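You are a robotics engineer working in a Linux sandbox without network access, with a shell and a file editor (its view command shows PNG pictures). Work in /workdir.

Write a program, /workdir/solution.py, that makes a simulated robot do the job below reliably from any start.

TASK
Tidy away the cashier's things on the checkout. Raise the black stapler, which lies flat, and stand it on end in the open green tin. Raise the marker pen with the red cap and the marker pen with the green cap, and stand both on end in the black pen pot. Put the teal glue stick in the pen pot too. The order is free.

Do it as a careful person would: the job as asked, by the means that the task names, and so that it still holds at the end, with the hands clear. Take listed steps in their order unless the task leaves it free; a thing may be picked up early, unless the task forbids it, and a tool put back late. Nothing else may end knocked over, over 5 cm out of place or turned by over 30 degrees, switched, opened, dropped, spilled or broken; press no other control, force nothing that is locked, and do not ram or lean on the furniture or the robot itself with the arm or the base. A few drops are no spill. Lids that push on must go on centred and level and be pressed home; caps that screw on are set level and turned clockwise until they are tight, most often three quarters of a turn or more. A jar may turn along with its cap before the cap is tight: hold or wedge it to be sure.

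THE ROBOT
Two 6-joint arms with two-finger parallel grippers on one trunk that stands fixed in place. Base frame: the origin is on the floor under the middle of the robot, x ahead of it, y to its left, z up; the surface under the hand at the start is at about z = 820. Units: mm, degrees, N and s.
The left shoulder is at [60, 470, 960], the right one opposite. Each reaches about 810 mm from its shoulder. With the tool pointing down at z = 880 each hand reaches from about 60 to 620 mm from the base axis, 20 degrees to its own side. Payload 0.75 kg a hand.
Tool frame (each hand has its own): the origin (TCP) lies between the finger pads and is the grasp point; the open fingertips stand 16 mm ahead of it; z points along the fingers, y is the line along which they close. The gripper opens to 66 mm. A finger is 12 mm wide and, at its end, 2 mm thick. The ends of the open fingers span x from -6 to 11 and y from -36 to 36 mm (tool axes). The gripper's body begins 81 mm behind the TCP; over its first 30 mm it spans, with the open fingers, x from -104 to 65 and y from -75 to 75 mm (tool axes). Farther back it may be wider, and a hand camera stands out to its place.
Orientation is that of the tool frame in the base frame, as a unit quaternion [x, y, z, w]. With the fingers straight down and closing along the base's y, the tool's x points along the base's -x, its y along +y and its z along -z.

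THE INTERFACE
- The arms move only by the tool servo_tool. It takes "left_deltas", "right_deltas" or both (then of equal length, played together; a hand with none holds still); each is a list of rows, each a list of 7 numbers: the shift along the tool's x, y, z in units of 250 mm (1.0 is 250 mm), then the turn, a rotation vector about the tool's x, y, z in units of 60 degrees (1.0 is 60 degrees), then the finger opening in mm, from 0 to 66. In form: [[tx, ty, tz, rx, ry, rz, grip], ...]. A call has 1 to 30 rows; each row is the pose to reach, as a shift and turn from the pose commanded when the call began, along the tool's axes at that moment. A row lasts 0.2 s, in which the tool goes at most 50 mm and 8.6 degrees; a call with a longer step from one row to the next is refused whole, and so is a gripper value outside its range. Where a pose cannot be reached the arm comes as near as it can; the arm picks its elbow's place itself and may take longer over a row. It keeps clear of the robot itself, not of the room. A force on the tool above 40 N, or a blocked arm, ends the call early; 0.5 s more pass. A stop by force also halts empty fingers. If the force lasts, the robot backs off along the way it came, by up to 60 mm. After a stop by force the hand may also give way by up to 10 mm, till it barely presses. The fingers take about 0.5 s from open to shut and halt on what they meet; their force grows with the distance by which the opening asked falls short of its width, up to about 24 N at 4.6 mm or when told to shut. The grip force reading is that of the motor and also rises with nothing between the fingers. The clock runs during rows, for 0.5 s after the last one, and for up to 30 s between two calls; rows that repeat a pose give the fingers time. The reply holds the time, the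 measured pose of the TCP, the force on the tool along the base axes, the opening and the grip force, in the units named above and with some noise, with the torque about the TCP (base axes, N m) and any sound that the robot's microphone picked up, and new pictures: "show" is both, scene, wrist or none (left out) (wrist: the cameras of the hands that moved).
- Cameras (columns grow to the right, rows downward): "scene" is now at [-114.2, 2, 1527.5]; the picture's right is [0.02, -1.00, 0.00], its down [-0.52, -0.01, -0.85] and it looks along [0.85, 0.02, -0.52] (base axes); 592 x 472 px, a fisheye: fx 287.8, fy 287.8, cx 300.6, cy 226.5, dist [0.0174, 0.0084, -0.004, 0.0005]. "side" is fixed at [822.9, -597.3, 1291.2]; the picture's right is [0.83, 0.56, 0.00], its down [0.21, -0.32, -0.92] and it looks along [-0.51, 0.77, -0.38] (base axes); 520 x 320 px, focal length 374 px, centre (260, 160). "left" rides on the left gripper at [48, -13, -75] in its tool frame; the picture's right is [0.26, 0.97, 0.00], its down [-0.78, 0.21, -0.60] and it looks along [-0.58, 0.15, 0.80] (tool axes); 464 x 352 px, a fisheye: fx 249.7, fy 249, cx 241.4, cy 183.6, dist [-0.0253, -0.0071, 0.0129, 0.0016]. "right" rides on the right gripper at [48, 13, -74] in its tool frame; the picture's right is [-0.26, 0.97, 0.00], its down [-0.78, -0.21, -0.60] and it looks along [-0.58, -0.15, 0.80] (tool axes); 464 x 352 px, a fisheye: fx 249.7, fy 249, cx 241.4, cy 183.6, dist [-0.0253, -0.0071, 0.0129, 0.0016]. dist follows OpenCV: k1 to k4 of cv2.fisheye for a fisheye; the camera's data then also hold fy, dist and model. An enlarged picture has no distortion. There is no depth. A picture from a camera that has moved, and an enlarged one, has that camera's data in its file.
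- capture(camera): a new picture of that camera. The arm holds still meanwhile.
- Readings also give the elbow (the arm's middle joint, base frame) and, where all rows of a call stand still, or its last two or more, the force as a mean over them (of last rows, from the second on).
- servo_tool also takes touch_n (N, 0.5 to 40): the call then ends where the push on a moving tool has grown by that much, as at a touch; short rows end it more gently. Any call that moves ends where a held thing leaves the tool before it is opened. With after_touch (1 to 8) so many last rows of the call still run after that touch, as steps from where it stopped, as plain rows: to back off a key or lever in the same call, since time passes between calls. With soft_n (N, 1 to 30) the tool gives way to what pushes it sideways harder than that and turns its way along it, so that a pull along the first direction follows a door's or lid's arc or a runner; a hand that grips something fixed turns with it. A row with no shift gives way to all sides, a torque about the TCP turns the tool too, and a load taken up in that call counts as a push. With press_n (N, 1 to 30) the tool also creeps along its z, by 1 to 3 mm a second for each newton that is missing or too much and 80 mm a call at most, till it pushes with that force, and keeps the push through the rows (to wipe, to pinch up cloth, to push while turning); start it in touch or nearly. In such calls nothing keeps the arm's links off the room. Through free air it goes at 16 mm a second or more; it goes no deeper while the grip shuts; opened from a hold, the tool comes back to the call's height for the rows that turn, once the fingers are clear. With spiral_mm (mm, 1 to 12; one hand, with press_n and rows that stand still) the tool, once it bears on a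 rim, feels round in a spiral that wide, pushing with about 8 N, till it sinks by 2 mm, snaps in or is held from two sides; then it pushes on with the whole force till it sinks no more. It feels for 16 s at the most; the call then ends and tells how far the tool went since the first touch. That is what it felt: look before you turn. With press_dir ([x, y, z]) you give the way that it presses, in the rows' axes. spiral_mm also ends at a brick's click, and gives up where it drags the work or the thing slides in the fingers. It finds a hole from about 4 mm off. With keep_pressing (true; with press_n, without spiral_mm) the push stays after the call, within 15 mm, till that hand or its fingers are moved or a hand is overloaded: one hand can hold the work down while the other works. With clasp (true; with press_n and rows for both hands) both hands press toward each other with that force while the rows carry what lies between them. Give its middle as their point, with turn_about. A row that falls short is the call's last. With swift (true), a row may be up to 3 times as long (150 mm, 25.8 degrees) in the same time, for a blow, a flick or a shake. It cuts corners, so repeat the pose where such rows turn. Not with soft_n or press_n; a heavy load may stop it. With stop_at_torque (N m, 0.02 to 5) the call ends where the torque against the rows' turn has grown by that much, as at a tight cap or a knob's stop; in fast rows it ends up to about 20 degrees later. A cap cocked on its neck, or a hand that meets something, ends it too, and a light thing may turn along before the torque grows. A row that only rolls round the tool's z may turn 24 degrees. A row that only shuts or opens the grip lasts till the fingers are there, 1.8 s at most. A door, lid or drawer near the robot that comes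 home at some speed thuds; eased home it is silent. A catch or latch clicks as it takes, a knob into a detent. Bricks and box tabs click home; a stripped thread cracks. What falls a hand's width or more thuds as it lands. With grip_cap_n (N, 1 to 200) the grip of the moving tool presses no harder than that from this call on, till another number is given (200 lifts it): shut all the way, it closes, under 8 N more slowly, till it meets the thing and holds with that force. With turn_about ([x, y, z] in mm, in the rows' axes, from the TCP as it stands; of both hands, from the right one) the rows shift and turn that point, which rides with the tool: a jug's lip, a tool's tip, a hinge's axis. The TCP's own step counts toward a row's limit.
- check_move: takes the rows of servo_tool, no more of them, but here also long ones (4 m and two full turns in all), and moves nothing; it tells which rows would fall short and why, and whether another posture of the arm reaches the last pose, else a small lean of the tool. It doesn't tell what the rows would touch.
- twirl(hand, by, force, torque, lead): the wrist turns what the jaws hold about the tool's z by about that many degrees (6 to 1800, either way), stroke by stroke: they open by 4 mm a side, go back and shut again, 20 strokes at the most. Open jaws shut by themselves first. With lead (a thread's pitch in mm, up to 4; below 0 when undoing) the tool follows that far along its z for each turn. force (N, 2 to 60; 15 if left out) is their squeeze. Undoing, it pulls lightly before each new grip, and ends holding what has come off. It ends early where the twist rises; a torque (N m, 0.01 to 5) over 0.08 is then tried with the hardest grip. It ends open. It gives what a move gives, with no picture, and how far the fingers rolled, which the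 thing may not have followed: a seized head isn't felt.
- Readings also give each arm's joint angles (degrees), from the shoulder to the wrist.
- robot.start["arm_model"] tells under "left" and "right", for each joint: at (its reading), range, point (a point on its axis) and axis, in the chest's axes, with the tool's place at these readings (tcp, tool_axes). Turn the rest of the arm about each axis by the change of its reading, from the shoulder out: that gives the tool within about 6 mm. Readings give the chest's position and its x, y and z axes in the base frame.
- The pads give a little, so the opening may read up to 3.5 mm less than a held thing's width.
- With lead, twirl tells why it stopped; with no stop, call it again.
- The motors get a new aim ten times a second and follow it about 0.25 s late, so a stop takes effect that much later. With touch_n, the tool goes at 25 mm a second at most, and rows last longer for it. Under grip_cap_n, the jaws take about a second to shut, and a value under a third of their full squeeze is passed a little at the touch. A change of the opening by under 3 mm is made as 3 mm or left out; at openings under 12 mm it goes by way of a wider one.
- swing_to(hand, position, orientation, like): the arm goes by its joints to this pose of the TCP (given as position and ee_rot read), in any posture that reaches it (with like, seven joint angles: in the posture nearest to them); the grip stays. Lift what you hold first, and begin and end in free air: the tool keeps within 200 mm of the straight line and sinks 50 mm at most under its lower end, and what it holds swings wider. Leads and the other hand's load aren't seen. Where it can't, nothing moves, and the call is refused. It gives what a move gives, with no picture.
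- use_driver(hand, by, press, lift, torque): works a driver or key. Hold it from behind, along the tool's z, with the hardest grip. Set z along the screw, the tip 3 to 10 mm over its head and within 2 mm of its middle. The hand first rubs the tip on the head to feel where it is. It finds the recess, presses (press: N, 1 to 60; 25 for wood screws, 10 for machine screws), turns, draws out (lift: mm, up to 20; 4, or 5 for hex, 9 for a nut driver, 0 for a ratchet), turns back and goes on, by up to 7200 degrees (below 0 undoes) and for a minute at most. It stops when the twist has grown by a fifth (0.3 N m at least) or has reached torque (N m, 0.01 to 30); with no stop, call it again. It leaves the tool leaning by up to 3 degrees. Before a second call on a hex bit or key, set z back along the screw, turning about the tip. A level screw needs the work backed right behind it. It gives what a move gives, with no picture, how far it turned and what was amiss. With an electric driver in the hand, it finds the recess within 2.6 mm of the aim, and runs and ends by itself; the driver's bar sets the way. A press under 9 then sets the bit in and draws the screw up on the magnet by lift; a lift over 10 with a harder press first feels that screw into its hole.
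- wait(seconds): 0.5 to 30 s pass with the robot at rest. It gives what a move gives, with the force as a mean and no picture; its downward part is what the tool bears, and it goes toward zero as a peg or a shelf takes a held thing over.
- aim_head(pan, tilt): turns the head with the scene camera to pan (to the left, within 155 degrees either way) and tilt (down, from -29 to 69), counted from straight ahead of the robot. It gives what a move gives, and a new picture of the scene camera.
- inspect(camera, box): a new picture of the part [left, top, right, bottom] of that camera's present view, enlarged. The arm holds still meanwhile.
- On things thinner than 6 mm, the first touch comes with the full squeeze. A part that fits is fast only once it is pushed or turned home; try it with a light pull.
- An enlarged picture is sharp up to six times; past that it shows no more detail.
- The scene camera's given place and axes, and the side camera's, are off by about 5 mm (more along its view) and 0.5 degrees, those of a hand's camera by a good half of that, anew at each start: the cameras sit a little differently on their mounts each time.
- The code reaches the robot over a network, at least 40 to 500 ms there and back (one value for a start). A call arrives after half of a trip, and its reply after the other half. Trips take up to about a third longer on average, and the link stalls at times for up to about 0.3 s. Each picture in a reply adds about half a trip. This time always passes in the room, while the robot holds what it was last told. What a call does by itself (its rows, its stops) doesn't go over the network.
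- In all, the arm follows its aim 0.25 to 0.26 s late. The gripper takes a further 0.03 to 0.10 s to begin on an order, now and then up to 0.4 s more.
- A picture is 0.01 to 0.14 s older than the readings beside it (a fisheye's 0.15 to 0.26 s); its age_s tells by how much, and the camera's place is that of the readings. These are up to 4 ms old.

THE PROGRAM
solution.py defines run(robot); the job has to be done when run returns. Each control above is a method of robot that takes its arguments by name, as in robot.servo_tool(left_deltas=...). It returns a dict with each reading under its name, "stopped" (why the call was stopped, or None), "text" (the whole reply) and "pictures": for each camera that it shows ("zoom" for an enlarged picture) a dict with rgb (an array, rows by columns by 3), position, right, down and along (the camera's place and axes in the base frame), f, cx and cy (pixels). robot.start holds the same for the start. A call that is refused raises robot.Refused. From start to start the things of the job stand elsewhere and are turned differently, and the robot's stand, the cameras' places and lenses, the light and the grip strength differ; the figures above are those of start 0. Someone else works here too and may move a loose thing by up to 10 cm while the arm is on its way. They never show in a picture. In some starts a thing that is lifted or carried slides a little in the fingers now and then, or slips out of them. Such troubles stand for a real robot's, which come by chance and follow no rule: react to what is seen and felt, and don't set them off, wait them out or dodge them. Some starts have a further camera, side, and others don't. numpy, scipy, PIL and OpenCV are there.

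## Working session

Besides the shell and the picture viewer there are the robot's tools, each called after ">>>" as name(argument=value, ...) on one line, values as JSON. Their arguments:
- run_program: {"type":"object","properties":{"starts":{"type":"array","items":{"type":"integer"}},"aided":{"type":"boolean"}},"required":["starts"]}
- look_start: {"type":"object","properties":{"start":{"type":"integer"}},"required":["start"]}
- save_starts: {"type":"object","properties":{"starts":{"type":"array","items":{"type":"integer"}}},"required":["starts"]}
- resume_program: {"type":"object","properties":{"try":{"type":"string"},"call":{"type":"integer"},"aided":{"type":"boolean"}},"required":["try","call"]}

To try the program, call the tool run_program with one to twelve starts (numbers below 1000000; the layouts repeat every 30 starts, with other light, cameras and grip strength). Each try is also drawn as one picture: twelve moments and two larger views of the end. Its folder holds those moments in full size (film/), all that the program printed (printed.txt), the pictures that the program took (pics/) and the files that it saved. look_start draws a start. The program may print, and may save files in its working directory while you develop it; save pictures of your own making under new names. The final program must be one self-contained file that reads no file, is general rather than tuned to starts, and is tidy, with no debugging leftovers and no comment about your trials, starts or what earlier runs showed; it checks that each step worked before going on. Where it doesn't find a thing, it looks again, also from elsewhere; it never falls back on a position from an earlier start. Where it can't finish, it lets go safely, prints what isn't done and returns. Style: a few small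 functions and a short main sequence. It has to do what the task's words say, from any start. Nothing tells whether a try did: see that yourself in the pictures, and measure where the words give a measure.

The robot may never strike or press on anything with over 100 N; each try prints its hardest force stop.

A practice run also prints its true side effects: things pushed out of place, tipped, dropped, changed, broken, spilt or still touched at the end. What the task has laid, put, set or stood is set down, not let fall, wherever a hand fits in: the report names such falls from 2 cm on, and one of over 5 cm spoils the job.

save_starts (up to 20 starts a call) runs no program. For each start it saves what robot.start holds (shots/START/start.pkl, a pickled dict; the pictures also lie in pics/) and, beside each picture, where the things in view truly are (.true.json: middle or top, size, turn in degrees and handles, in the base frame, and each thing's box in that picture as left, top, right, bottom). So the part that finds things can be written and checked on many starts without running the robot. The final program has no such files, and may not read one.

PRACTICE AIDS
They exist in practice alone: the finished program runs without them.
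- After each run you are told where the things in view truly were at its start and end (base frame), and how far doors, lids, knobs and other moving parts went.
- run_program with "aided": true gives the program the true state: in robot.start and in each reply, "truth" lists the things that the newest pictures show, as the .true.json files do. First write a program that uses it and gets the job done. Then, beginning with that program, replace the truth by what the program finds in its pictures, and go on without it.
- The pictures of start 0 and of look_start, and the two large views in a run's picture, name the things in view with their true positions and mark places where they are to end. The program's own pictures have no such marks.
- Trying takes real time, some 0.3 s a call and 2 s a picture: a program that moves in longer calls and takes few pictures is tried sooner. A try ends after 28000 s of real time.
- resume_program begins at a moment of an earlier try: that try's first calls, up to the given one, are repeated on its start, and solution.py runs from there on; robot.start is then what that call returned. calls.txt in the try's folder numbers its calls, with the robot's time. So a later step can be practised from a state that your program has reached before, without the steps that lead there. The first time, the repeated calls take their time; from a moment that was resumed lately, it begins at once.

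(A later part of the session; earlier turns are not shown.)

View /workdir/view/a.png

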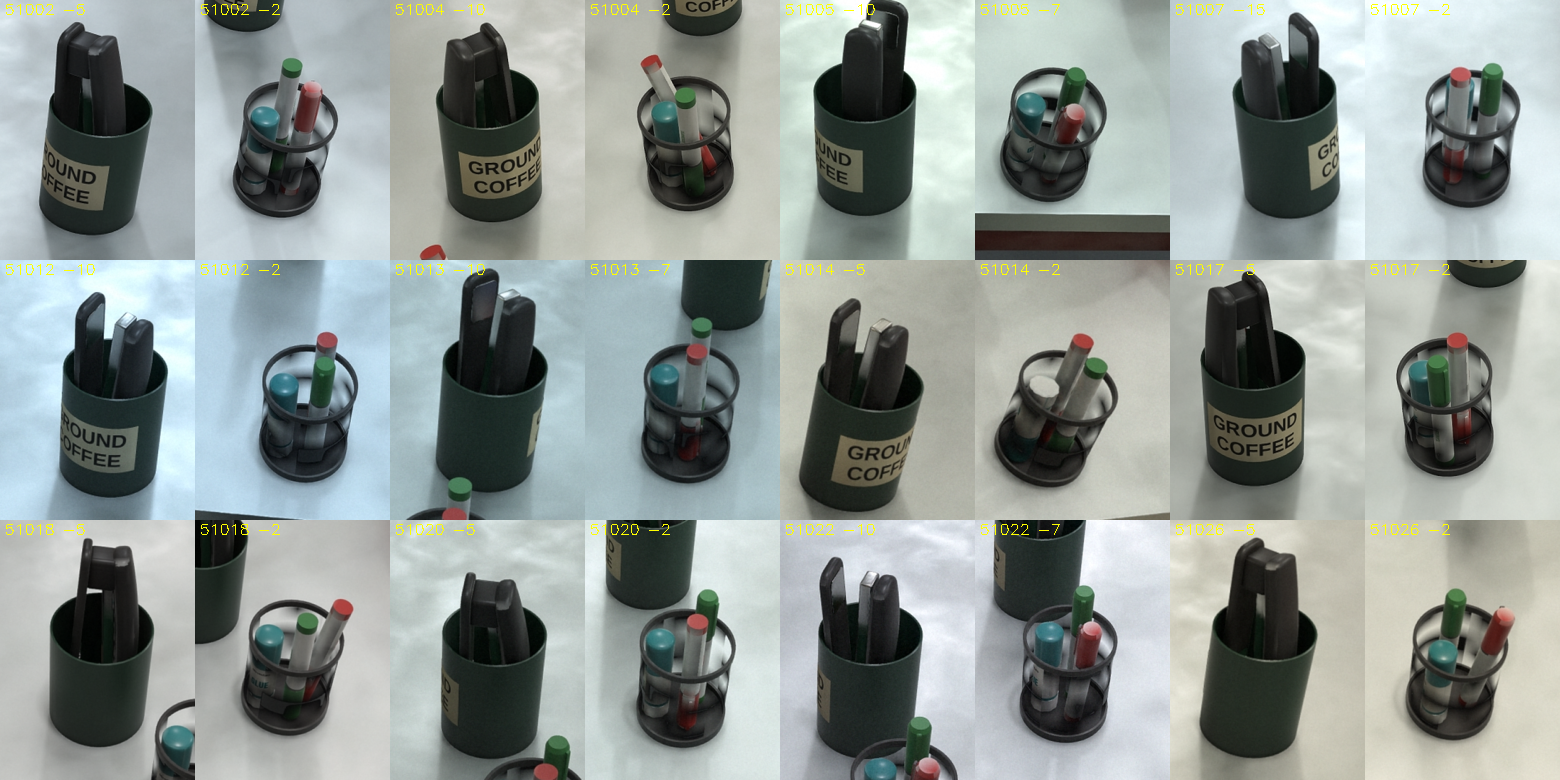

